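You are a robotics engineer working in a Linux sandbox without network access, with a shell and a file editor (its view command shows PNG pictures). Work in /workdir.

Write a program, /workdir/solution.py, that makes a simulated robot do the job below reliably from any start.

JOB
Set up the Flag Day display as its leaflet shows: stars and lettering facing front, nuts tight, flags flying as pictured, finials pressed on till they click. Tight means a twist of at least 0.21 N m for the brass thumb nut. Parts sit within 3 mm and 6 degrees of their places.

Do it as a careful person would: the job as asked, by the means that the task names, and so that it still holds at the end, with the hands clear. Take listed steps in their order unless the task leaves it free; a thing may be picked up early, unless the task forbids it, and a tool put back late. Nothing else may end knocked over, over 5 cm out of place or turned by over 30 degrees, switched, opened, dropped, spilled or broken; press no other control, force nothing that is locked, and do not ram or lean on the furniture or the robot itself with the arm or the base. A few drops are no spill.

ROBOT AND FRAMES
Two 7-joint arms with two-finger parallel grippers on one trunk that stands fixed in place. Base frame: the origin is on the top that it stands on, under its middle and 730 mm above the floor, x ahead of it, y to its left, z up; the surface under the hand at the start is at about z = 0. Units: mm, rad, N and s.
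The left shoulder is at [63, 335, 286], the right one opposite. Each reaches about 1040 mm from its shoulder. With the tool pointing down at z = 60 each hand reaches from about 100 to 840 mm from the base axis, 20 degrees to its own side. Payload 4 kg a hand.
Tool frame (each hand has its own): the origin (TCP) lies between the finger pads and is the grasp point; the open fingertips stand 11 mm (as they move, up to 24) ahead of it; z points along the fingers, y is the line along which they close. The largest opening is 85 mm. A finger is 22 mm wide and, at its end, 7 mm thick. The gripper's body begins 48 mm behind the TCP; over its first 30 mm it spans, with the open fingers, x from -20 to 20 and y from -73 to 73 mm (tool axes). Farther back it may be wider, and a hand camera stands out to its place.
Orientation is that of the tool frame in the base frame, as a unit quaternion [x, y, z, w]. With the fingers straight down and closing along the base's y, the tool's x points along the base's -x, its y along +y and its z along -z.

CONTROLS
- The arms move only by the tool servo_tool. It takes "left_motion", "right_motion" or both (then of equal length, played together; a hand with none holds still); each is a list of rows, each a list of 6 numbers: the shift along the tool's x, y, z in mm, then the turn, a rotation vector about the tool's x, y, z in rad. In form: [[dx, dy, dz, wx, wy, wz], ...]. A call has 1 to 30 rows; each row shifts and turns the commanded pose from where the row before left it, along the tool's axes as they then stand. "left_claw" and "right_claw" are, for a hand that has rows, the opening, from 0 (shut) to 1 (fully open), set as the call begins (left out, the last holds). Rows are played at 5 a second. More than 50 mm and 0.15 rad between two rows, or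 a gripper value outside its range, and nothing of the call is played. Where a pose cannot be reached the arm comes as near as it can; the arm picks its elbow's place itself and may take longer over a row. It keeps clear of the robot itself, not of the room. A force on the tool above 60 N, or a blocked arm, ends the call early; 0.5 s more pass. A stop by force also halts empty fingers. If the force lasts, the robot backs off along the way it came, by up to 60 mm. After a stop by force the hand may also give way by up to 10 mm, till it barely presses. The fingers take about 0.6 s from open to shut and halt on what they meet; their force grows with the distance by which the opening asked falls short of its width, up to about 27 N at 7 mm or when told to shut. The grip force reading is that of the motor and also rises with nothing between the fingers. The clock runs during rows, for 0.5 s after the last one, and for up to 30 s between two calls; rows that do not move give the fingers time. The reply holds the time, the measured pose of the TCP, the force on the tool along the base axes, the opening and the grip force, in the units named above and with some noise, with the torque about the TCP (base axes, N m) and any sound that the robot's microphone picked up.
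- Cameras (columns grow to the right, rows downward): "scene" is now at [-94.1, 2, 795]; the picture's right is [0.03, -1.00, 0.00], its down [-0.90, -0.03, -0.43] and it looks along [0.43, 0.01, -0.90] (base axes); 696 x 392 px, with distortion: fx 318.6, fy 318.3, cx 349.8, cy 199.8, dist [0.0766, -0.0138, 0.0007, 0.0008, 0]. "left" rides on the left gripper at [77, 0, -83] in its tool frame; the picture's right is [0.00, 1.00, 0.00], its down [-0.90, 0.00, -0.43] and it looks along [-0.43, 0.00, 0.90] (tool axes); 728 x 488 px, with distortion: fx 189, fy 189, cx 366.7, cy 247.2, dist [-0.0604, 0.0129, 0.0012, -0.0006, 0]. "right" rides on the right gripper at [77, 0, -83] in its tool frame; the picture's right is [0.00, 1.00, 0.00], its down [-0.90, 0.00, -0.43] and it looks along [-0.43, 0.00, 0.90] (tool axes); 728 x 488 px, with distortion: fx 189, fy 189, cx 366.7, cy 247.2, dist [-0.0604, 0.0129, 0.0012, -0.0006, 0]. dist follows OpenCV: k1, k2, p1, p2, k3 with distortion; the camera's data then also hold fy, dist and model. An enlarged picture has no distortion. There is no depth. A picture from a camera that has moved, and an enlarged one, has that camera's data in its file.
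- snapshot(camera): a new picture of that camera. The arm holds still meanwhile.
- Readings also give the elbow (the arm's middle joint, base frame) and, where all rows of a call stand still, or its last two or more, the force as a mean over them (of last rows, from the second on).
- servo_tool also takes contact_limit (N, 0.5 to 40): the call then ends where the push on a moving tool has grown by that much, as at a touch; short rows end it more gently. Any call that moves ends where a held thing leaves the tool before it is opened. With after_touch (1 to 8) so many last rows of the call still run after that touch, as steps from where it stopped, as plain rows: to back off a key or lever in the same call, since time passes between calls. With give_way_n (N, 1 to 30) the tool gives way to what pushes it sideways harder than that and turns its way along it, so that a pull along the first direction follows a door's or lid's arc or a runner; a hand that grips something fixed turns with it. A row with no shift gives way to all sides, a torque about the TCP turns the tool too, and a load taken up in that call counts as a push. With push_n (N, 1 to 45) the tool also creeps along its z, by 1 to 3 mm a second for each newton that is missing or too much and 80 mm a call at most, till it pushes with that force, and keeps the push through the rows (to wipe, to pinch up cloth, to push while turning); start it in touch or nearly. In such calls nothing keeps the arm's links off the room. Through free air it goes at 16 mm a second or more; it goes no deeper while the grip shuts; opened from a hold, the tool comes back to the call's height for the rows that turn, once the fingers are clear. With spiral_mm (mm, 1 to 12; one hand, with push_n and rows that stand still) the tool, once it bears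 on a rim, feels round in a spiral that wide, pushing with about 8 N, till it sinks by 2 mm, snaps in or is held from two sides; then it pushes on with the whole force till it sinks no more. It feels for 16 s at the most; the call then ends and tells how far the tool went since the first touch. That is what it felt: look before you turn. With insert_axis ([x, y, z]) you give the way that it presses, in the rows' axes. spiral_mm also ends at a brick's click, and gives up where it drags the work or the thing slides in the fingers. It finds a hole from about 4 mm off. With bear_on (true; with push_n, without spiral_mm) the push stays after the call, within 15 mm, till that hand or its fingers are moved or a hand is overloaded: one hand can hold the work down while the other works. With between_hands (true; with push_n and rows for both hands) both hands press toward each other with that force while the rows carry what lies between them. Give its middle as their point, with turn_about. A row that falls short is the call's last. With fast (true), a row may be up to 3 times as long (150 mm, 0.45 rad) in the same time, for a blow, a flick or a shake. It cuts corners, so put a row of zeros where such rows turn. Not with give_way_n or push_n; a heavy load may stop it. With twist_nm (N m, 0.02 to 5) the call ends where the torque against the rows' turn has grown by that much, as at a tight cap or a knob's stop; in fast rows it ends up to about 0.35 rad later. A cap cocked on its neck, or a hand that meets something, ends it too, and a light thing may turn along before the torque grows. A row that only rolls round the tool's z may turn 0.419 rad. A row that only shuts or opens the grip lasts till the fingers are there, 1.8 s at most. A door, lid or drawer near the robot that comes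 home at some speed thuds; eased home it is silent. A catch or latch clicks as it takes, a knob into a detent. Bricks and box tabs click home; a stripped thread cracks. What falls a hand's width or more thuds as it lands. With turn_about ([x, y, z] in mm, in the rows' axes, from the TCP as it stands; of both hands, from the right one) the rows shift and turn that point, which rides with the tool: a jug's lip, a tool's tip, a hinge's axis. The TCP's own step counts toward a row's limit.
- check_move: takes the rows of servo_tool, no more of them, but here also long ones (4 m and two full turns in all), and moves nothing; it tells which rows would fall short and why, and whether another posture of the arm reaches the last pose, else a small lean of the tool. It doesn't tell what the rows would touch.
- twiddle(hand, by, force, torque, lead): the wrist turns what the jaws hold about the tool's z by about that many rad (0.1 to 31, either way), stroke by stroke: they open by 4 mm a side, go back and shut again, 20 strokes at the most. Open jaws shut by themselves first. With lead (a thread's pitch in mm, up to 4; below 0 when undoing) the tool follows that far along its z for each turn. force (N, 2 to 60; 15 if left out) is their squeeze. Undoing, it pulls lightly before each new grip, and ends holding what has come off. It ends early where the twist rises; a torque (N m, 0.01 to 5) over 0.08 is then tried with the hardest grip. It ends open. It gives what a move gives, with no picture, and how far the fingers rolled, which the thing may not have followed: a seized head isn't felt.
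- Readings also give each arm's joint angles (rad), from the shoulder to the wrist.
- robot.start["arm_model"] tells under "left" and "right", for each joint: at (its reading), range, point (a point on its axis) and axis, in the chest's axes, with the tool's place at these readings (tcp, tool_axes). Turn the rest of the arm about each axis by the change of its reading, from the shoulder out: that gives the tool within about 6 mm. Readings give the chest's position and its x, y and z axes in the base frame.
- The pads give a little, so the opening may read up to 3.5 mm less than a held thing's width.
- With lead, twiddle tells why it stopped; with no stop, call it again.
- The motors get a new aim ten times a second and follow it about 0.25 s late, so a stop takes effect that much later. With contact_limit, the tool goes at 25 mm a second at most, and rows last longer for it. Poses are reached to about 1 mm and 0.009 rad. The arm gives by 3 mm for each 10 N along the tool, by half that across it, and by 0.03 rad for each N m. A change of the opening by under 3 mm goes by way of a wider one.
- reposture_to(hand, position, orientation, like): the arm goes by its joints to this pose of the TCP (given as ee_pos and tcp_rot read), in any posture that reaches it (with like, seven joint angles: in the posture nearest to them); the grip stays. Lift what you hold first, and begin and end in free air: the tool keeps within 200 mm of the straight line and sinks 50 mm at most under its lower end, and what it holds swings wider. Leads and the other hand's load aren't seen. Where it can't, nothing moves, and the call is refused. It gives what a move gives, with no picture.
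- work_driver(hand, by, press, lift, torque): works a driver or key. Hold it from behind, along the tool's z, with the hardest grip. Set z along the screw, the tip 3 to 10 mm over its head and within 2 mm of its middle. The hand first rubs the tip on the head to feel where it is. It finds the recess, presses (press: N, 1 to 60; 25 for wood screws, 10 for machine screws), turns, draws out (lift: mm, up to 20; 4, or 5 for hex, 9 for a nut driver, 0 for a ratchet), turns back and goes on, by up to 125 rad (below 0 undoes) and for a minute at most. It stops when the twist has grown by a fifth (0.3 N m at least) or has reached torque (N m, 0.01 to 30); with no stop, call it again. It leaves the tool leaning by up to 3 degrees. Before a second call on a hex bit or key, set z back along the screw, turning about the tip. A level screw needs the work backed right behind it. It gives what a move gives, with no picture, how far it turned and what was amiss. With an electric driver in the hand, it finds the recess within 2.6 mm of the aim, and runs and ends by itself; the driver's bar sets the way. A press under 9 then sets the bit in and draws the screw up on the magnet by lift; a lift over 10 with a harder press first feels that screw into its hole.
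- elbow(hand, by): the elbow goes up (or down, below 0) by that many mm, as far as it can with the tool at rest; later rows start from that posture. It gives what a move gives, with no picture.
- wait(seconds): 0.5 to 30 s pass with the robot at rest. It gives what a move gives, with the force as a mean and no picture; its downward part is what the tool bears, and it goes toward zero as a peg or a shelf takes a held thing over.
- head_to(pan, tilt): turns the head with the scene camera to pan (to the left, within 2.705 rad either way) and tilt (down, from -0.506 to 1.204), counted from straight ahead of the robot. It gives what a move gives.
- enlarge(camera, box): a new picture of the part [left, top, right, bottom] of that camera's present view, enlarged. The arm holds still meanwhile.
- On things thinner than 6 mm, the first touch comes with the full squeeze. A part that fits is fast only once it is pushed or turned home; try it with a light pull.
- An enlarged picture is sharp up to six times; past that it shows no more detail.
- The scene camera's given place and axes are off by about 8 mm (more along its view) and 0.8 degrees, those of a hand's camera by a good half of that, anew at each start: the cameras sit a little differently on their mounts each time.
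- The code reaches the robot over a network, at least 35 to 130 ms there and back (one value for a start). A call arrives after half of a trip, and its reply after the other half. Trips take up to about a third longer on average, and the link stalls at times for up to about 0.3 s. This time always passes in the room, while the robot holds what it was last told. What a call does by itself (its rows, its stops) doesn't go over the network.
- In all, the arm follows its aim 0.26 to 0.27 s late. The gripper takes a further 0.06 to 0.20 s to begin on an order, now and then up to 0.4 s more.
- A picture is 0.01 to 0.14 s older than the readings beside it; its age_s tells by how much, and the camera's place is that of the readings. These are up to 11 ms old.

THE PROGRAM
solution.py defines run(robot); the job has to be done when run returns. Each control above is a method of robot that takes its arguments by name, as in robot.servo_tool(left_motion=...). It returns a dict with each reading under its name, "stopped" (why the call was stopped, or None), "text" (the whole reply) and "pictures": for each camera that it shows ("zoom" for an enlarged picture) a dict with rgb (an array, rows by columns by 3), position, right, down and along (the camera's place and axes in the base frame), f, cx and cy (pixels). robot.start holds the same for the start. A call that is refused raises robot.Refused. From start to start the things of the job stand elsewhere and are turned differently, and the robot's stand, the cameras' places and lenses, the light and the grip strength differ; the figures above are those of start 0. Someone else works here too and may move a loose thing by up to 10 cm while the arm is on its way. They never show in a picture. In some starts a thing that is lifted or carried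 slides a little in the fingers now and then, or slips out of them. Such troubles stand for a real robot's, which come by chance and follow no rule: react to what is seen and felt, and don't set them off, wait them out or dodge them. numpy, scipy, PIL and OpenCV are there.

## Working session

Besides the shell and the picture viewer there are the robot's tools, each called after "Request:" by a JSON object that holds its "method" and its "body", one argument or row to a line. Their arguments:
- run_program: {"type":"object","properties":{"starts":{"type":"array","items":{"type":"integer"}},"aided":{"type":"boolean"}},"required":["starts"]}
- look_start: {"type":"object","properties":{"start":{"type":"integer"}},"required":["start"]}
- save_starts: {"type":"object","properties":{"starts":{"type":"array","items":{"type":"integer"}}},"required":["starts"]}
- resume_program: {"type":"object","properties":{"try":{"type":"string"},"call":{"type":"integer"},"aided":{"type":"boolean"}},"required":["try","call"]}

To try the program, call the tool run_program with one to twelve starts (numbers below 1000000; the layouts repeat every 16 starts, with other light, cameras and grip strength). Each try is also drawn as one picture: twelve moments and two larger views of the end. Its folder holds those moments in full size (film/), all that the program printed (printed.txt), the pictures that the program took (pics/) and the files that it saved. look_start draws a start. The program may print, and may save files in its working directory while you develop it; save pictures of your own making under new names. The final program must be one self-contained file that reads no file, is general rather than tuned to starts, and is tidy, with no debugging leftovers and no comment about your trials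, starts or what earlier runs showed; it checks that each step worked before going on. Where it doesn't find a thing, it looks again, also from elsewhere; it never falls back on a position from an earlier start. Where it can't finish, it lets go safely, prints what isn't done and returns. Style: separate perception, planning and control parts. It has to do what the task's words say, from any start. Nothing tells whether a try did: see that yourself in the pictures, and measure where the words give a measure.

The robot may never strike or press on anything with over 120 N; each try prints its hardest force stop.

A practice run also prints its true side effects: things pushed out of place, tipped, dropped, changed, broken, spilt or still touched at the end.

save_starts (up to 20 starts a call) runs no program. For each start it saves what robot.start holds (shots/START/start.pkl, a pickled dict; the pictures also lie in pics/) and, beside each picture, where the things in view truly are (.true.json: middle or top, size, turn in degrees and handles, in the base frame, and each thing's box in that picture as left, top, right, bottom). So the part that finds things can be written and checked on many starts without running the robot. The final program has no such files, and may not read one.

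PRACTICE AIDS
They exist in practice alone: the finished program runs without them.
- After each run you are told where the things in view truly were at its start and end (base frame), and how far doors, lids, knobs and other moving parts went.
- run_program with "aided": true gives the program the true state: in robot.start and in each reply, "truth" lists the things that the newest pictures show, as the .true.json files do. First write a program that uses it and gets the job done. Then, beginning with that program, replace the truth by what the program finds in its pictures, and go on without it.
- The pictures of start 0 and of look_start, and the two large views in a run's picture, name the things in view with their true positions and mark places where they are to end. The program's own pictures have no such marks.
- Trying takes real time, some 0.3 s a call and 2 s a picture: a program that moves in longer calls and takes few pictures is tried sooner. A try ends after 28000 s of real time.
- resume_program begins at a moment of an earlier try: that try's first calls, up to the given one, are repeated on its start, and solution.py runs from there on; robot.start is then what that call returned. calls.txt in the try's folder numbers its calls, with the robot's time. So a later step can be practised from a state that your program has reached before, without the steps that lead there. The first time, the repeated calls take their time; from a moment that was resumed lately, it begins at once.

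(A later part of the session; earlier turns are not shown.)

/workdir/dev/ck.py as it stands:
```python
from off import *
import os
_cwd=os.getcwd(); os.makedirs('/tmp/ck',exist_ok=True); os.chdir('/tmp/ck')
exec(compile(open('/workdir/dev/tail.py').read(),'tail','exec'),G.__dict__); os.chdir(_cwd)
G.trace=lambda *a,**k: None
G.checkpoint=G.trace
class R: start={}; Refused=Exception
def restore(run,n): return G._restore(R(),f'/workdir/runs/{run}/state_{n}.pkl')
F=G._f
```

View /tmp/a.png

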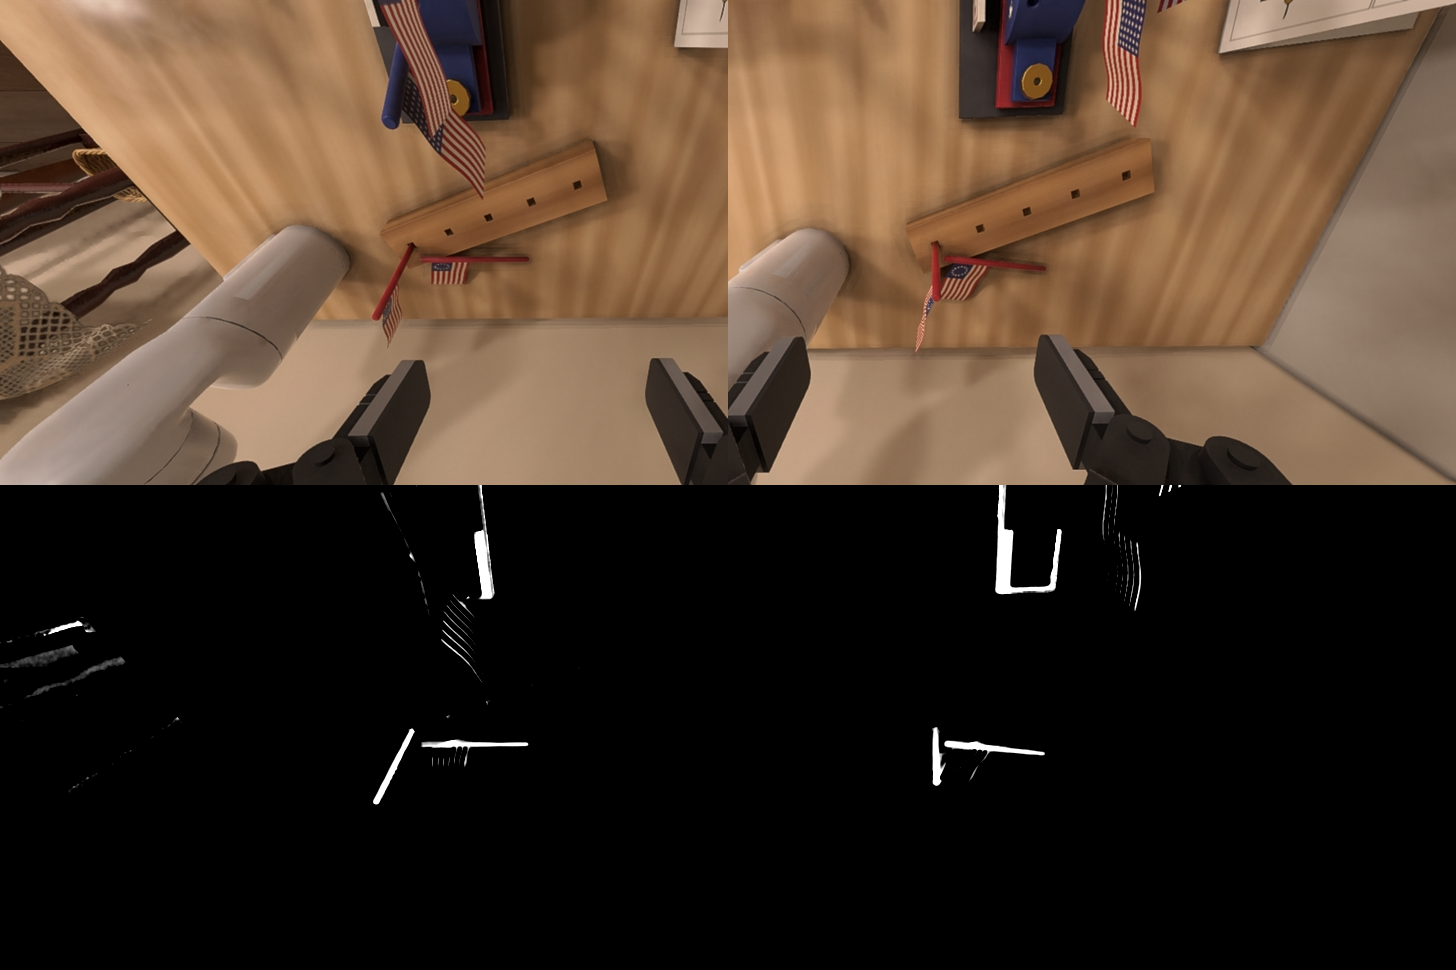

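```bash
cd /workdir; ls runs/050_start143/ | grep state | tr '\n' ' '; cat dev/t83.py; wc -l src/*.py
```

```text
state_104.pkl state_147.pkl state_158.pkl state_186.pkl state_206.pkl state_219.pkl state_261.pkl state_273.pkl state_284.pkl state_297.pkl state_306.pkl state_317.pkl state_326.pkl state_340.pkl state_347.pkl state_35.pkl state_360.pkl state_400.pkl state_451.pkl state_47.pkl state_488.pkl state_530.pkl state_535.pkl state_553.pkl state_562.pkl state_62.pkl state_76.pkl state_91.pkl from ck import *
run='050_start143'; job=restore(run,540); P=job.place; room=P.room; shape=FLAGS['red']
vs=[load(run,n) for n in (538,540)]
for v in vs: v.screens+=room.screens()
G.trace=lambda *a,**k: print(*a)
for v in vs:
    t=time.time(); r=find_fallen_staff(shape,v,P.on_free_table); print([F(p) for p in r],time.time()-t)
t=time.time(); f=locate_fallen_flag(shape,vs,r[0]); print(F(f.pose),F(f),time.time()-t)
mont([overlay(v,[(shape,f.pose)])[200:330,150:600].repeat(3,0).repeat(3,1) for v in vs],1)
G.trace=lambda *a,**k: None
th=Thing(shape,f.pose,50); room.loose.append(th)
t=time.time(); steps=[s for s in job.stages[6] if s.thing is None]
plans,c=plan_all(job.arms,job.tolls(),steps,[th],room); print(c,time.time()-t)
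for k,p in plans.items(): print(p.step.name,p.arm.side,F(p.grip.tool),p.cost)
t=time.time(); p=plan_detour(job.arms,job.tolls(),steps[0],th,room); print(p and (F(p.step.seat),p.arm.side,F(p.grip.tool),p.cost),time.time()-t)
   375 src/a_models.py
   735 src/b_perception.py
   606 src/c_planning.py
   230 src/d_control.py
   816 src/e_job.py
  2762 total
```

```bash
cd /workdir; cat src/a_models.py src/c_planning.py
```

```text
"""Sets up the Flag Day display in the order of its leaflet.

Parts of this file: geometry, models of the kit, perception, planning, control, the job.
Lengths are in mm and angles in rad; a pose is a 4 x 4 matrix, in the base frame unless said otherwise.
"""
from contextlib import suppress
from dataclasses import dataclass, field, replace
from functools import cached_property
from itertools import product

import cv2
import numpy as np
from scipy.optimize import linear_sum_assignment
from scipy.spatial.transform import Rotation

# ======================================================================================
# Geometry
# ======================================================================================

X, Y, Z = np.eye(3)
DEG = np.pi / 180
LEVEL = np.eye(4)


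def frame(position=(0, 0, 0), rotation=np.eye(3)):
    pose = np.eye(4)
    pose[:3, :3], pose[:3, 3] = rotation, position
    return pose


def shift(x=0.0, y=0.0, z=0.0):
    return frame((x, y, z))


def turn(vector):
    return frame(rotation=cv2.Rodrigues(np.asarray(vector, float))[0])


def nudge(twist):
    """The pose for three shifts and a rotation vector."""
    return shift(*twist[:3]) @ turn(twist[3:6])


def inverse(pose):
    return frame(-pose[:3, :3].T @ pose[:3, 3], pose[:3, :3].T)


def carry(pose, points):
    return np.asarray(points, float) @ pose[:3, :3].T + pose[:3, 3]


def carry_each(poses, points):
    """The points as each of the poses carries them: an array of poses by points by 3."""
    return points @ poses[:, :3, :3].transpose(0, 2, 1) + poses[:, None, :3, 3]


def rotation_vector(pose):
    return Rotation.from_matrix(pose[:3, :3]).as_rotvec()


def angle_between(a, b):
    return np.linalg.norm(rotation_vector(inverse(a) @ b))


def distance(a, b):
    return np.linalg.norm(a[:3, 3] - b[:3, 3])


def blend(a, b, share):
    """The pose at that share of the straight way from a to b."""
    rotation = (a @ turn(share * rotation_vector(inverse(a) @ b)))[:3, :3]
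    return frame(a[:3, 3] + share * (b[:3, 3] - a[:3, 3]), rotation)


def from_axes(position, axes):
    left, _, right = np.linalg.svd(np.transpose(axes))
    return frame(position, left @ right)


def on_table(x, y, yaw=0.0):
    return shift(x, y) @ turn(yaw * Z)


def heading(pose):
    return np.arctan2(pose[1, 0], pose[0, 0])


def upright(pose):
    return pose[2, 2] > 0.65


def unit(vector):
    return vector / (np.linalg.norm(vector, axis=-1, keepdims=True) + 1e-12)


@dataclass(eq=False)
class Box:
    pose: np.ndarray
    half: np.ndarray

    @staticmethod
    def spanning(xs, ys, zs):
        ends = np.array([xs, ys, zs], float)
        return Box(frame(ends.mean(axis=1)), np.abs(ends[:, 1] - ends[:, 0]) / 2)

    @staticmethod
    def along(start, end, radius):
        """The box around a link."""
        axis = unit(end - start)
        side = unit(np.cross(axis, (0.01, 1.0, 0.0)))
        pose = from_axes((start + end) / 2, (side, np.cross(axis, side), axis))
        return Box(pose, radius + Z * np.linalg.norm(end - start) / 2)

    def moved(self, pose):
        return type(self)(pose @ self.pose, self.half)

    def corners(self):
        return carry(self.pose, np.array(list(product((-1, 1), repeat=3))) * self.half)

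    def gaps(self, points):
        """How far the points lie outside the box; below zero inside it."""
        return signed_length(np.abs(carry(inverse(self.pose), points)) - self.half)

    def crossing(self, eye, points):
        """At which shares of the way from the eye to each point the ray enters and leaves the box."""
        back = inverse(self.pose)
        start = carry(back, eye)
        ray = carry(back, points) - start + 1e-9
        a, b = (-self.half - start) / ray, (self.half - start) / ray
        return np.minimum(a, b).max(axis=1), np.minimum(np.maximum(a, b).min(axis=1), 0.995)

    def hides(self, eye, points):
        enter, leave = self.crossing(eye, points)
        return (0 < enter) & (enter < leave)


class Drum(Box):
    """The cylinder about y that fits into the box."""

    def gaps(self, points):
        local = carry(inverse(self.pose), points)
        beyond = np.stack([np.hypot(local[..., 0], local[..., 2]), np.abs(local[..., 1])], axis=-1) - self.half[:2]
        return signed_length(beyond)

    def hides(self, eye, points):
        shares = np.linspace(*self.crossing(eye, points), 12, axis=1)
        inside = self.gaps(eye + shares[..., None] * (points - eye)[:, None]) < 0
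        return super().hides(eye, points) & inside.any(axis=1)


def signed_length(beyond):
    return np.linalg.norm(np.maximum(beyond, 0), axis=-1) + np.minimum(beyond.max(axis=-1), 0)


def ring(radius, z=0.0, count=36):
    angle = np.linspace(0, 2 * np.pi, count, endpoint=False)
    return np.c_[radius * np.cos(angle), radius * np.sin(angle), np.full(count, z)]


def oblong(dx, dy):
    return np.array([(-dx, -dy, 0), (dx, -dy, 0), (dx, dy, 0), (-dx, dy, 0)], float)


def lathe(*profile, count=36):
    """The points of a convex body of revolution, from (z, radius) pairs."""
    return np.vstack([ring(radius, z, count) for z, radius in profile])


def block(xs, ys, zs):
    return Box.spanning(xs, ys, zs).corners()


def balls(radius, xs, ys, zs):
    return np.array([(*centre, radius) for centre in product(xs, ys, zs)], float)


# ======================================================================================
# Models of the kit, the room and the hand
# A part's origin is the middle of its underside; x runs to the display's right, y to its back.
# ======================================================================================

FOOT_TOP, PLINTH_HEIGHT, EAR_HEIGHT, DOME_RADIUS = 17.8, 12.0, 14.0, 64.0
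STUD_X, STUD_Y, STUD_TOP, STUD_HOLE = 98.0, 12.0, 54.0, 3.65
SLOT_Y, SLOT_HALF, SLOT_DEPTH = -40.0, (50.6, 3.3), 12.0
PLAQUE_HALF, PLAQUE_HEIGHT, HOLDER_FLOOR, HOLDER_TOP = 50.0, 42.0, 5.0, 16.0
NUT_HEIGHT, THREAD_LENGTH, THREAD_PITCH, TIGHT = 14.0, 7.3, 1.0, 0.21
FINIAL_HEIGHT, FINIAL_SOCKET = 34.0, 10.0
TIPPED = 0.15       # a finial that leans more than this towards one finger is held by its neck
STAFF_RADIUS, SOCKET_RADIUS, SOCKET_DEPTH, RACK_FLOOR, RACK_TOP = 4.0, 4.2, 30.0, 10.0, 36.0
STAFF_LENGTH = {"white": 180.0, "blue": 165.0, "red": 150.0}
BANNER_LENGTH, BANNER_HEIGHT, BANNER_DROP = 74.0, 48.0, 16.0
SAG = 2 * DEG       # a flag leans this much towards its banner, in the rack and in its socket
RACK_PITCH, RACK_ORDER = 56.0, ("white", "blue", "blue", "red", "red")
LEAFLET_HALF, LEAFLET_SLANT, LEAFLET_LEAN = 210.0, 297.0, 25 * DEG
LEAFLET_TO_WALL = 205.0     # at the least, since its prop stands between them

# The arch's sockets in the leaflet's order: staff colour, lean to the right, y. Banners fly to the side they lean to.
SOCKETS = [("white", 0.0, 15.0), ("blue", 22 * DEG, 0.0), ("blue", -22 * DEG, 0.0),
           ("red", 44 * DEG, -15.0), ("red", -44 * DEG, -15.0)]


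def socket_mouth(lean, y):
    """A socket's mouth in the arch's frame, with z out of the socket and x the way its banner flies."""
    return shift(y=y) @ turn(lean * Y) @ shift(z=DOME_RADIUS) @ turn((np.pi if lean < 0 else 0.0) * Z)


def sagged(pose, pivot):
    """A flag's pose once it has leant over about that height of its staff."""
    return pose @ shift(z=pivot) @ turn(SAG * Y) @ shift(z=-pivot)


def finial_seat(colour):
    """Where a finial sits, in the frame of the flag of that colour."""
    return shift(z=STAFF_LENGTH[colour] - FINIAL_SOCKET)


def rack_slot(number):
    """Where a flag stands in the rack, whose origin is under the first flag and whose x is the way the banners fly."""
    return sagged(shift(0, -number * RACK_PITCH, RACK_FLOOR), 100)


@dataclass(eq=False)
class Shape:
    """What a kind of thing looks like and how much room it takes, in its own frame."""
    name: str
    colour: str
    pieces: list                                    # convex point sets that make up its outline
    boxes: list                                     # its bulk as an obstacle
    balls: np.ndarray = None                        # its bulk when carried
    holes: list = field(default_factory=list)       # rims of dark holes, anticlockwise seen from outside
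    creases: list = field(default_factory=list)     # rims of faces that show within the outline, likewise
    falls: list = field(default_factory=list)       # how else it can lie on the table; the nearest to standing first
    period: float = 2 * np.pi                       # the turn about z after which its outline repeats

    @cached_property
    def points(self):
        return np.vstack(self.pieces)

    @cached_property
    def middle(self):
        return (self.points.min(axis=0) + self.points.max(axis=0)) / 2

    @cached_property
    def reach(self):
        return np.linalg.norm(self.points - self.middle, axis=1).max()

    @property
    def height(self):
        return self.points[:, 2].max()


def foot_shape():
    slot, top = oblong(*SLOT_HALF) + (0, SLOT_Y, FOOT_TOP), oblong(125, 55) + (0, 0, FOOT_TOP)
    studs = [Box.spanning((x - 3, x + 3), (STUD_Y - 3, STUD_Y + 3), (FOOT_TOP, STUD_TOP)) for x in (-STUD_X, STUD_X)]
    body = Box.spanning((-125, 125), (-55, 55), (0, FOOT_TOP))
    return Shape("foot", "iron", [body.corners()], [body] + studs, holes=[slot], creases=[top], period=np.pi)


def stud_holes(z):
    return [ring(STUD_HOLE, z) + (x, 0, 0) for x in (-STUD_X, STUD_X)]


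def plinth_shape():
    body = Box.spanning((-116, 116), (-29, 29), (0, PLINTH_HEIGHT))
    return Shape("plinth", "red", [body.corners()], [body], balls(7, np.linspace(-110, 110, 15), (-23, 0, 23), [7]),
                 stud_holes(PLINTH_HEIGHT), period=np.pi)


def arch_shape():
    angle = np.linspace(0, np.pi, 41)
    dome = np.array([(DOME_RADIUS * np.cos(a), y, DOME_RADIUS * np.sin(a)) for a in angle for y in (-27, 27)])
    ears = Box.spanning((-112, 112), (-18, 18), (0, EAR_HEIGHT))
    drum = Drum(np.eye(4), np.array([DOME_RADIUS, 27, DOME_RADIUS]))
    sockets = [carry(socket_mouth(lean, y), ring(SOCKET_RADIUS, -1.8)) for _, lean, y in SOCKETS]
    bulk = np.vstack([balls(8, np.linspace(-105, 105, 15), (-11, 11), [8]), balls(14, (-48, -16, 16, 48), (-14, 14), [15]),
                      balls(24, (-20, 20), [0], [38])])
    return Shape("arch", "blue", [dome, ears.corners()], [ears, drum], bulk, stud_holes(EAR_HEIGHT) + sockets,
                 period=np.pi)


def nut_shape():
    wheel = carry(turn(15 * DEG * Z), lathe((3.3, 14), (NUT_HEIGHT - 0.3, 14), (NUT_HEIGHT, 13.7), count=12))
    falls = [shift(z=13.7) @ turn(90 * DEG * Y), shift(z=NUT_HEIGHT) @ turn(np.pi * Y)]
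    return Shape("nut", "gold", [wheel, lathe((0, 8), (3.3, 8), count=24)], [Box.spanning((-12, 12), (-12, 12), (0, NUT_HEIGHT))],
                 balls(7, (-6, 6), (-6, 6), [7]), falls=falls, period=30 * DEG)


def plaque_shape(hidden=0.0):
    """The plaque, or what shows of it above that height. Its corners are a little rounded."""
    body = Box.spanning((-PLAQUE_HALF, PLAQUE_HALF), (-3, 3), (hidden, PLAQUE_HEIGHT))
    outline = np.vstack([block((-PLAQUE_HALF + x, PLAQUE_HALF - x), (-3, 3), (hidden + z, PLAQUE_HEIGHT)) for x, z in ((0, 1), (1, 0))])
    on_end = [shift(z=PLAQUE_HALF) @ turn(sense * 90 * DEG * Y) for sense in (1, -1)]
    flat = [shift(z=3) @ turn(sense * 90 * DEG * X) for sense in (1, -1)]
    return Shape("plaque", "white", [outline], [body], balls(4, np.linspace(-46, 46, 9), [0], (4, 21, 38)),
                 creases=[oblong(PLAQUE_HALF, 3) + PLAQUE_HEIGHT * Z], falls=on_end + flat, period=np.pi)


def flag_shape(colour):
    top, r = STAFF_LENGTH[colour], STAFF_RADIUS
    staff = lathe((0, 2.45), (0.4, 3.2), (1.5, r), (top - 1.5, r), (top - 0.4, 3.2), (top, 2.45))
    low, high = top - BANNER_DROP - BANNER_HEIGHT, top - BANNER_DROP
    boxes = [Box.spanning((-r, r), (-r, r), (0, top)), Box.spanning((r, r + BANNER_LENGTH), (-1, 1), (low, high))]
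    bulk = np.vstack([balls(r, [0], [0], np.linspace(r, top - r, 16)),
                      balls(4, np.linspace(12, BANNER_LENGTH, 6), [0], np.linspace(low + 4, high - 4, 4))])
    flat = [shift(z=r) @ turn(sense * 90 * DEG * X) @ shift(-20, 0, -top / 2) for sense in (1, -1)]
    return Shape(colour + " flag", colour, [staff], boxes, bulk, creases=[ring(2.45, top)], falls=flat)


def finial_shape():
    pieces = [lathe((0, 7.5), (13.5, 7.5), (15, 5.5)),
              lathe((16, 5.5), (18, 7.3), (20, 8.0), (23, 7.4), (27, 5.4), (31, 3.1), (FINIAL_HEIGHT, 1.0))]
    return Shape("finial", "gold", pieces, [Box.spanning((-7, 7), (-7, 7), (0, FINIAL_HEIGHT))],
                 balls(7, [0], [0], (7, 17, 27)), falls=[shift(z=7.5) @ turn(88.6 * DEG * Y)], period=0.0)


def leaflet_shape():
    sheet = Box.spanning((-LEAFLET_HALF, LEAFLET_HALF), (0, 3), (0, LEAFLET_SLANT)).moved(turn(-LEAFLET_LEAN * X))
    prop = Box.spanning((-LEAFLET_HALF, LEAFLET_HALF), (70, 190), (0, 150))
    return Shape("leaflet", "white", [sheet.corners()], [sheet, prop])


FOOT, PLINTH, ARCH, NUT, FINIAL, LEAFLET = (make() for make in (foot_shape, plinth_shape, arch_shape, nut_shape,
                                                                finial_shape, leaflet_shape))
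PLAQUE, PLAQUE_IN_HOLDER = plaque_shape(), plaque_shape(HOLDER_TOP - HOLDER_FLOOR)
FLAGS = {colour: flag_shape(colour) for colour in STAFF_LENGTH}

KIT = {PLINTH: 1, ARCH: 1, NUT: 2, PLAQUE: 1, FINIAL: 5} | {shape: RACK_ORDER.count(colour) for colour, shape in FLAGS.items()}


def standing(shape):
    """What shows of a part as the kit is laid out, and its pose over the table."""
    return (PLAQUE_IN_HOLDER, shift(z=HOLDER_FLOOR)) if shape is PLAQUE else (shape, LEVEL)


def ways_to_lie(shape):
    return [standing(shape)] + [(shape, rest) for rest in shape.falls]


RACK = Box.spanning((-27, 21), (-4 * RACK_PITCH - 33, 33), (0, RACK_TOP))
HOLDER = Box.spanning((-62, 62), (-18, 18), (0, HOLDER_TOP + 3))

TOOL_DOWN = turn(np.pi * Y)
FULL_OPENING, WRIST_BACK, CAMERA_AT = 85.0, 309.0, (77.0, 0.0, -83.0)
TRUNK = [Box.spanning((-50, 50), (-50, 50), (0, 45)), Box.spanning((-110, 92), (-27, 27), (60, 112)),
         Box.spanning((-18, 18), (-18, 18), (0, 720)).moved(shift(-8, 0, 110) @ turn(-16 * DEG * Y)),
         Box.spanning((-220, -50), (-70, 70), (740, 900))]


def fingertip(opening):
    """How far the fingertips stand ahead of the TCP."""
    return np.interp(opening, (0, 15, 29, 45, 59, 72, 85), (24.3, 24.4, 23.7, 21.8, 19.0, 15.5, 11.0))


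def hand_balls(opening):
    """The bulk of the gripper with its cameras, in the tool frame."""
    tip, y = fingertip(opening), opening / 2

    def pair(radius, xs, side, zs):
        return balls(radius, xs, (-side, side), zs)

    return np.vstack([pair(3.5, (-7.5, 0, 7.5), y + 3.5, [tip - 3.5]), pair(6, (-5, 5), y + 6, (tip - 11, tip - 21, tip - 31)),
                      pair(9, (-4, 4), y + 19, [tip - 48]), pair(9, (-9, 9), y + 4, [tip - 50]),
                      pair(13, [0], 31 + 0.65 * y, [tip - 65]), pair(14, [0], 45 + y / 3, [-68]), pair(21, [0], 14, [-69]),
< truncated lines 364-707 >
...art, start_posture, bulk, boxes)
    ins, in_cost = exits(arm, goal, goal_posture, bulk, boxes)
    direct = out_cost[:, None] + table(outs, ins) + in_cost
    i, j = np.unravel_index(direct.argmin(), direct.shape)
    best, route = direct[i, j], [outs[i], ins[j]]
    if best > 0.9:
        random = np.random.default_rng(0)
        vias = outs[-1] + random.uniform(size=(400, 1)) * (ins[-1] - outs[-1]) + (0, -0.2, 0, 0, 0, 0, 0)
        vias += random.normal(size=vias.shape) * (0.25, 0.25, 0, 0.3, 0.2, 0.2, 0.8)
        vias = np.clip(vias, Arm.LOWEST + 0.2, Arm.HIGHEST - 0.2)
        vias = vias[swing_costs(arm, vias, vias, bulk, boxes, samples=1) < 0.2][:30]
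        if len(vias):
            first, second = out_cost[:, None] + table(outs, vias), in_cost[:, None] + table(ins, vias)
            total = first.min(axis=0) + second.min(axis=0) + 0.3
            k = total.argmin()
            if total[k] < best:
                best, route = total[k], [outs[first[:, k].argmin()], vias[k], ins[second[:, k].argmin()]]
    if not np.isfinite(best):
        raise Setback(f"no clear route for the {arm.side} arm")
    return np.array(route)


# ---- The steps of the leaflet ----

HOVER = 55.0        # how high over a loose part the hand stops to look
STRAIGHT = np.array([1.75, 2.75, 3.25, 4.0, 5.0]) * DEG      # how far a banner may be turned, from one last look to the next


@dataclass(eq=False)
class Step:
    name: str
    shape: Shape
    base: "Step"            # the step of the part that this one goes on
    seat: np.ndarray        # where the part ends, in the frame of that part
    entry: float = 0.0      # how far it slides along its z to get there
    grips: list = None
    width: float = 0.0      # of the part between the fingers
    play: float = 12.0      # by how much more the fingers open around it
    thing: Thing = None     # the part, once it is in place
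    retaken: bool = False   # whether the part has sat askew once and been taken out again

    def goal(self):
        return self.base.thing.pose @ self.seat if self.base else self.seat

    def way_out(self):
        """The direction from which the part comes to its seat."""
        return self.goal()[:3, 2] if self.entry > 1 else Z

    def towards(self, home):
        """The step that only stands the part in that pose."""
        return replace(self, base=None, seat=home, entry=np.linalg.norm(Thing(self.shape, home).way_out()) - 14)

    def twist(self):
        """By how much a flag is turned about its staff, out of the plane of the display."""
        local = inverse(self.base.thing.pose) @ self.thing.pose
        wanted = unit(np.cross(Y, local[:3, 2])) * np.sign(self.seat[0, 0])
        return np.arctan2(np.cross(wanted, local[:3, 0]) @ local[:3, 2], wanted @ local[:3, 0])


def banner_set(colour, lean):
    """The inner banners are set a little towards the back, so that a finger fits between each and the next staff."""
    return 0.0 if colour == "red" else 2 * DEG * (-1 if lean < 0 else 1)


def leaflet_steps():
    """The foot's step, and the others in the leaflet's order; the steps of one list may be taken in any order."""
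    ear_top = FOOT_TOP + PLINTH_HEIGHT + EAR_HEIGHT
    foot = Step("foot", FOOT, None, None)
    plinth = Step("plinth", PLINTH, foot, shift(0, STUD_Y, FOOT_TOP), STUD_TOP - FOOT_TOP, plinth_grips(), 58)
    arch = Step("arch", ARCH, foot, shift(0, STUD_Y, ear_top - EAR_HEIGHT), STUD_TOP - ear_top + EAR_HEIGHT, arch_grips(), 54)
    nuts = [Step(f"{side} nut", NUT, foot, shift(x, STUD_Y, ear_top), STUD_TOP - ear_top, nut_grips(), 28)
            for side, x in (("left", -STUD_X), ("right", STUD_X))]
    plaque = Step("plaque", PLAQUE, foot, shift(0, SLOT_Y, FOOT_TOP - SLOT_DEPTH), SLOT_DEPTH, plaque_grips(), 6)
    flags = [Step(f"{'' if lean == 0 else 'right ' if lean > 0 else 'left '}{colour} flag", FLAGS[colour], arch,
                  socket_mouth(lean, y) @ shift(z=-SOCKET_DEPTH) @ turn(banner_set(colour, lean) * Z), SOCKET_DEPTH,
                  flag_grips(FLAGS[colour]), 8, 14) for colour, lean, y in SOCKETS]
    finials = [Step(f"finial of the {flag.name}", FINIAL, flag, finial_seat(flag.shape.colour), FINIAL_SOCKET, finial_grips(), 16)
               for flag in reversed(flags)]
    return foot, [[plinth], [arch], nuts, [plaque], flags[:1], flags[1:3], flags[3:], finials]


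class Room:
    """What is known of the table: the foot, the loose and the mounted parts, and what else is in the way."""

    def __init__(self, columns, right_limit):
        self.foot, self.leaflets, self.loose, self.mounted = None, [], [], []
        self.columns = columns              # the boxes of the arms' feet
        self.stands = {}                    # the poses of the rack and of the plaque's holder
        self.right_limit = right_limit      # the arms keep to the left of this y, for the wall's sake

    def things(self):
        return ([self.foot] if self.foot else []) + self.leaflets + self.loose + self.mounted

    def boxes(self, without=None):
        far = (-2000, 2000)
        boxes = TRUNK + self.columns + self.stand_boxes() + [Box.spanning(far, far, (-500, -2)), Box.spanning(far, (-2000, self.right_limit), far)]
        if self.foot is None:
            return boxes + [Box.spanning((120, 900), far, (0, 200)), Box.spanning((610, 900), far, (0, 270))]
        wall = min(leaflet.pose[0, 3] for leaflet in self.leaflets) + LEAFLET_TO_WALL
        boxes += [Box.spanning((wall, 2000), far, far), Box.spanning((60, 900), (self.foot.pose[1, 3] + 520, 2000), (0, 80))]
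        return boxes + boxes_of(thing for thing in self.things() if not (without and without.overlaps(thing)))

    def screens(self):
        """The boxes of the tall things, which may hide a loose part."""
        return boxes_of(self.mounted + [thing for thing in self.loose if thing.shape in FLAGS.values() and upright(thing.pose)])

    def known(self, shape):
        """The loose things of that shape, the surest first."""
        return sorted((thing for thing in self.loose if thing.shape is shape), key=lambda thing: -thing.certainty)

    @staticmethod
    def missing(shape, things):
        """Whether the kit has more parts of that shape than these things hold."""
        return sum(thing.shape is shape for thing in things) < KIT[shape]

    def stand_boxes(self):
        return [box.moved(pose) for box, pose in self.stands.items()]

    def free_spots(self):
        """A few spots on the table with room around them, that both hands can get at."""
        spots = np.array(list(product(range(200, 500, 50), range(-250, 251, 50), [0])), float)
        room = np.min([box.gaps(spots + 90 * Z) for box in self.boxes()] + [box.gaps(spots) for box in boxes_of(self.things())], axis=0)
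        return spots[np.argsort(np.abs(spots[:, 1]) / 20 - room)[:4]]

    def detours(self, step, thing):
        """Steps that only set the thing, which is for that step, down elsewhere or turned."""
        shape, homes = step.shape, []
        rests = {PLAQUE: PLAQUE.falls[:2], NUT: [LEVEL, NUT.falls[0]]}.get(shape, [LEVEL])
        if shape in FLAGS.values():
            slots = [self.stands[RACK] @ rack_slot(number) for number, colour in enumerate(RACK_ORDER) if colour == shape.colour]
            taken = [other.pose for other in self.loose if upright(other.pose)]
            rests, homes = [], [slot for slot in slots if all(distance(slot, pose) > 20 for pose in taken)]
        elif shape in TURNING:
            step = replace(step, width=TURNING[shape][0], grips=turning_grips(*TURNING[shape]))
        rests += [rest for rest in shape.falls[shape is NUT:] if rest[2, :3] @ thing.pose[2, :3] > 0.9]
        homes += [on_table(x, y, yaw) @ rest for (x, y, _), rest in product(self.free_spots(), rests)
                  for yaw in np.arange(0, shape.period + 1e-3 if abs(rest[2, 2]) > 0.9 and shape in TURNING else 6, np.pi / 2)]
        return [step.towards(home) for home in homes]

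    def move_foot(self, pose):
        """Takes a new measure of the foot; what is mounted on it goes along."""
        motion = pose @ inverse(self.foot.pose)
        for thing in [self.foot] + self.mounted:
            thing.pose = motion @ thing.pose


@dataclass(eq=False)
class Plan:
    arm: Arm
    step: Step
    thing: Thing
    grip: Grip
    pick: Reach
    cost: float


def pick_reaches(arm, step, grips, thing, boxes):
    """Parts that stand in something are approached along their own z, the others along the fingers."""
    def way(tool):
        return HOVER * (unit(thing.way_out()) if np.linalg.norm(thing.way_out()) > 20 else -tool[:3, 2])

    top = carry(thing.pose, [step.shape.height * Z])
    return best_reaches(arm, grips, likes_of(step.shape, thing.pose), way, top, hand_balls(step.width + step.play), boxes)


def seat_reaches(arm, step, grips, boxes, likes=None, leeway=0.0):
    """The part hovers over the mouth of its seat, where the hand's camera should see its lower end.
    leeway is how much nearer than usual the hand may come to things."""
    way = (step.entry + 20) * step.way_out()
    likes = likes_of(step.shape, step.goal()) if likes is None else likes
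    lower_end = step.goal()[:3, 3] + way + np.outer(np.linspace(0, 0.3, 4), step.shape.height * unit(way))
    return best_reaches(arm, grips, likes, lambda tool: way, lower_end, hand_balls(step.width) - (0, 0, 0, leeway), boxes)


def plan_hover(arm, step, grip, boxes, tried=None):
    """How to hold the part over its seat; if that can be done, turned well away from the pose that was tried."""
    reach = seat_reaches(arm, step, [grip], boxes, leeway=2.0)[0]
    others = [] if tried is None else [like for like in likes_of(step.shape, step.goal()) if abs(like[:3, 0] @ tried[:3, 0]) < 0.7]
    if others and (other := seat_reaches(arm, step, [grip], boxes, others, 2.0)[0]).cost < reach.cost + 0.7:
        return other
    if not np.isfinite(reach.cost):
        raise Setback(f"the {step.name} cannot be seated as it is held")
    return reach


class HoleSearch:
    """Where to try next for a hole that should lie at (0, 0), given where it was not."""

    def __init__(self):
        self.spots = np.array(list(product(np.arange(-5, 5.01, 0.2), repeat=2)))
        far = np.linalg.norm(self.spots, axis=1)
        self.belief, self.errors = (1 + (far / 1.2) ** 2) ** -2.5, []
        self.aim = np.zeros(2)

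    def missed_at(self, spot):
        self.belief *= 1 - 0.9 * np.exp(-(np.linalg.norm(self.spots - spot, axis=1) / 0.8) ** 4)
        self.errors.append(spot - self.aim)
        side = int(np.sqrt(len(self.spots)))
        best = self.spots[cv2.GaussianBlur(self.belief.reshape(side, side), (0, 0), 2.5).argmax()]
        self.aim = best - np.clip(np.sum(self.errors, axis=0) / (len(self.errors) + 1), -1.5, 1.5)


def plan_all(arms, tolls, steps, things, room):
    """The best plan for each of the steps, which take the same kind of part, with each of the things; and their costs.
    tolls tells for each arm what it costs to bring it into play."""
    shape, grips = steps[0].shape, steps[0].grips
    if shape in FLAGS.values() and not all(upright(thing.pose) for thing in things):
        grips = grips + fallen_flag_grips(shape)
    plans, least = {}, np.full((len(steps), len(things)), np.inf)
    for arm, other in zip(arms, reversed(arms)):
        parked = other.boxes(other.parked)
        picks = [pick_reaches(arm, steps[0], [grip.tool for grip in grips], thing, room.boxes(without=thing) + parked) for thing in things]
        to_pick = np.array([[tolls[arm.side] + grip.cost + pick.cost for grip, pick in zip(grips, row)] for row in picks])
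        usable = np.flatnonzero(np.isfinite(to_pick).any(axis=0))
        for i, step in enumerate(steps if len(usable) else []):
            costs = to_pick[:, usable] + [seat.cost for seat in seat_reaches(arm, step, [grips[k].tool for k in usable], room.boxes() + parked)]
            for j in np.flatnonzero(costs.min(axis=1) < least[i]):
                best, least[i, j] = usable[costs[j].argmin()], costs[j].min()
                plans[i, j] = Plan(arm, step, things[j], grips[best], picks[j][best], least[i, j])
    return plans, least


def plan_stage(arms, tolls, steps, things, room):
    """Shares out the things among the steps, and plans the first of these steps; None if none can be taken."""
    plans, costs = plan_all(arms, tolls, steps, things, room)
    chosen = [plans[pair] for pair in zip(*linear_sum_assignment(np.minimum(costs, 100))) if pair in plans]
    return min(chosen, key=lambda plan: tolls[plan.arm.side], default=None)


def plan_detour(arms, tolls, step, thing, room):
    """Plans the first of the moves that bring the thing to where it can be seated from; None if there are none."""
    moves = room.detours(step, thing)
    stops = [Thing(step.shape, move.seat) for move in moves]
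    if not moves:
        return None
    to_go = plan_all(arms, tolls, [step], stops, room)[1][0]
    plans, costs = plan_all(arms, tolls, moves, stops + [thing], room)
    for _ in range(2):
        to_go = np.minimum(to_go, (1.5 + costs[:, :-1] + to_go[:, None]).min(axis=0))
    total = costs[:, -1] + to_go
    return plans[total.argmin(), len(stops)] if np.isfinite(total.min()) else None


def plan_regrip(arms, tolls, step, room):
    """Plans to take hold of a mounted finial, by its bulb."""
    grips = [grip_at(14, 0, 0, tilt, step.width) for tilt in range(-45, 46, 15)]
    plans = []
    for arm, other in zip(arms, reversed(arms)):
        boxes = room.boxes(without=step.thing) + other.boxes(other.parked)
        picks = pick_reaches(arm, step, [grip.tool for grip in grips], step.thing, boxes)
        plans += [Plan(arm, step, step.thing, grip, pick, grip.cost + pick.cost + tolls[arm.side]) for grip, pick in zip(grips, picks)]
    best = min(plans, key=lambda plan: plan.cost)
    if not np.isfinite(best.cost):
        raise Setback(f"no way to take hold of the {step.name}")
    return best


def free_roll(arm, posture, bulk, boxes):
    """How far the hand can roll back (below zero) and forth about its z from that posture.
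    The elbow swivels along with a roll, to the side that spares the last joint."""
    ends = []
    for sense in (-1, 1):
        rolls = sense * np.arange(0, max(2.7 + sense * posture[6], 0.1), 0.1)
        tools = arm.forward(posture[None])[0][0] @ np.array([turn(roll * Z) for roll in rolls])
        one, other = (arm.solve(tools, posture[2] + side * 0.5 * rolls)[0] for side in (-1, 1))
        postures = np.where(np.abs(one[:, 6:]) < np.abs(other[:, 6:]), one, other)
        blocked = np.flatnonzero((hand_crowding(tools, bulk, boxes) > 0.35) | (arm_crowding(arm, postures, boxes) > 0.6))
        ends.append(rolls[max(blocked[0] - 1, 0)] if len(blocked) else rolls[-1])
    return ends


def carried_bulk(shape, in_hand, opening):
    held = shape.balls.copy()
    held[:, :3] = carry(in_hand, held[:, :3])
    return np.vstack([hand_balls(opening), held])
```

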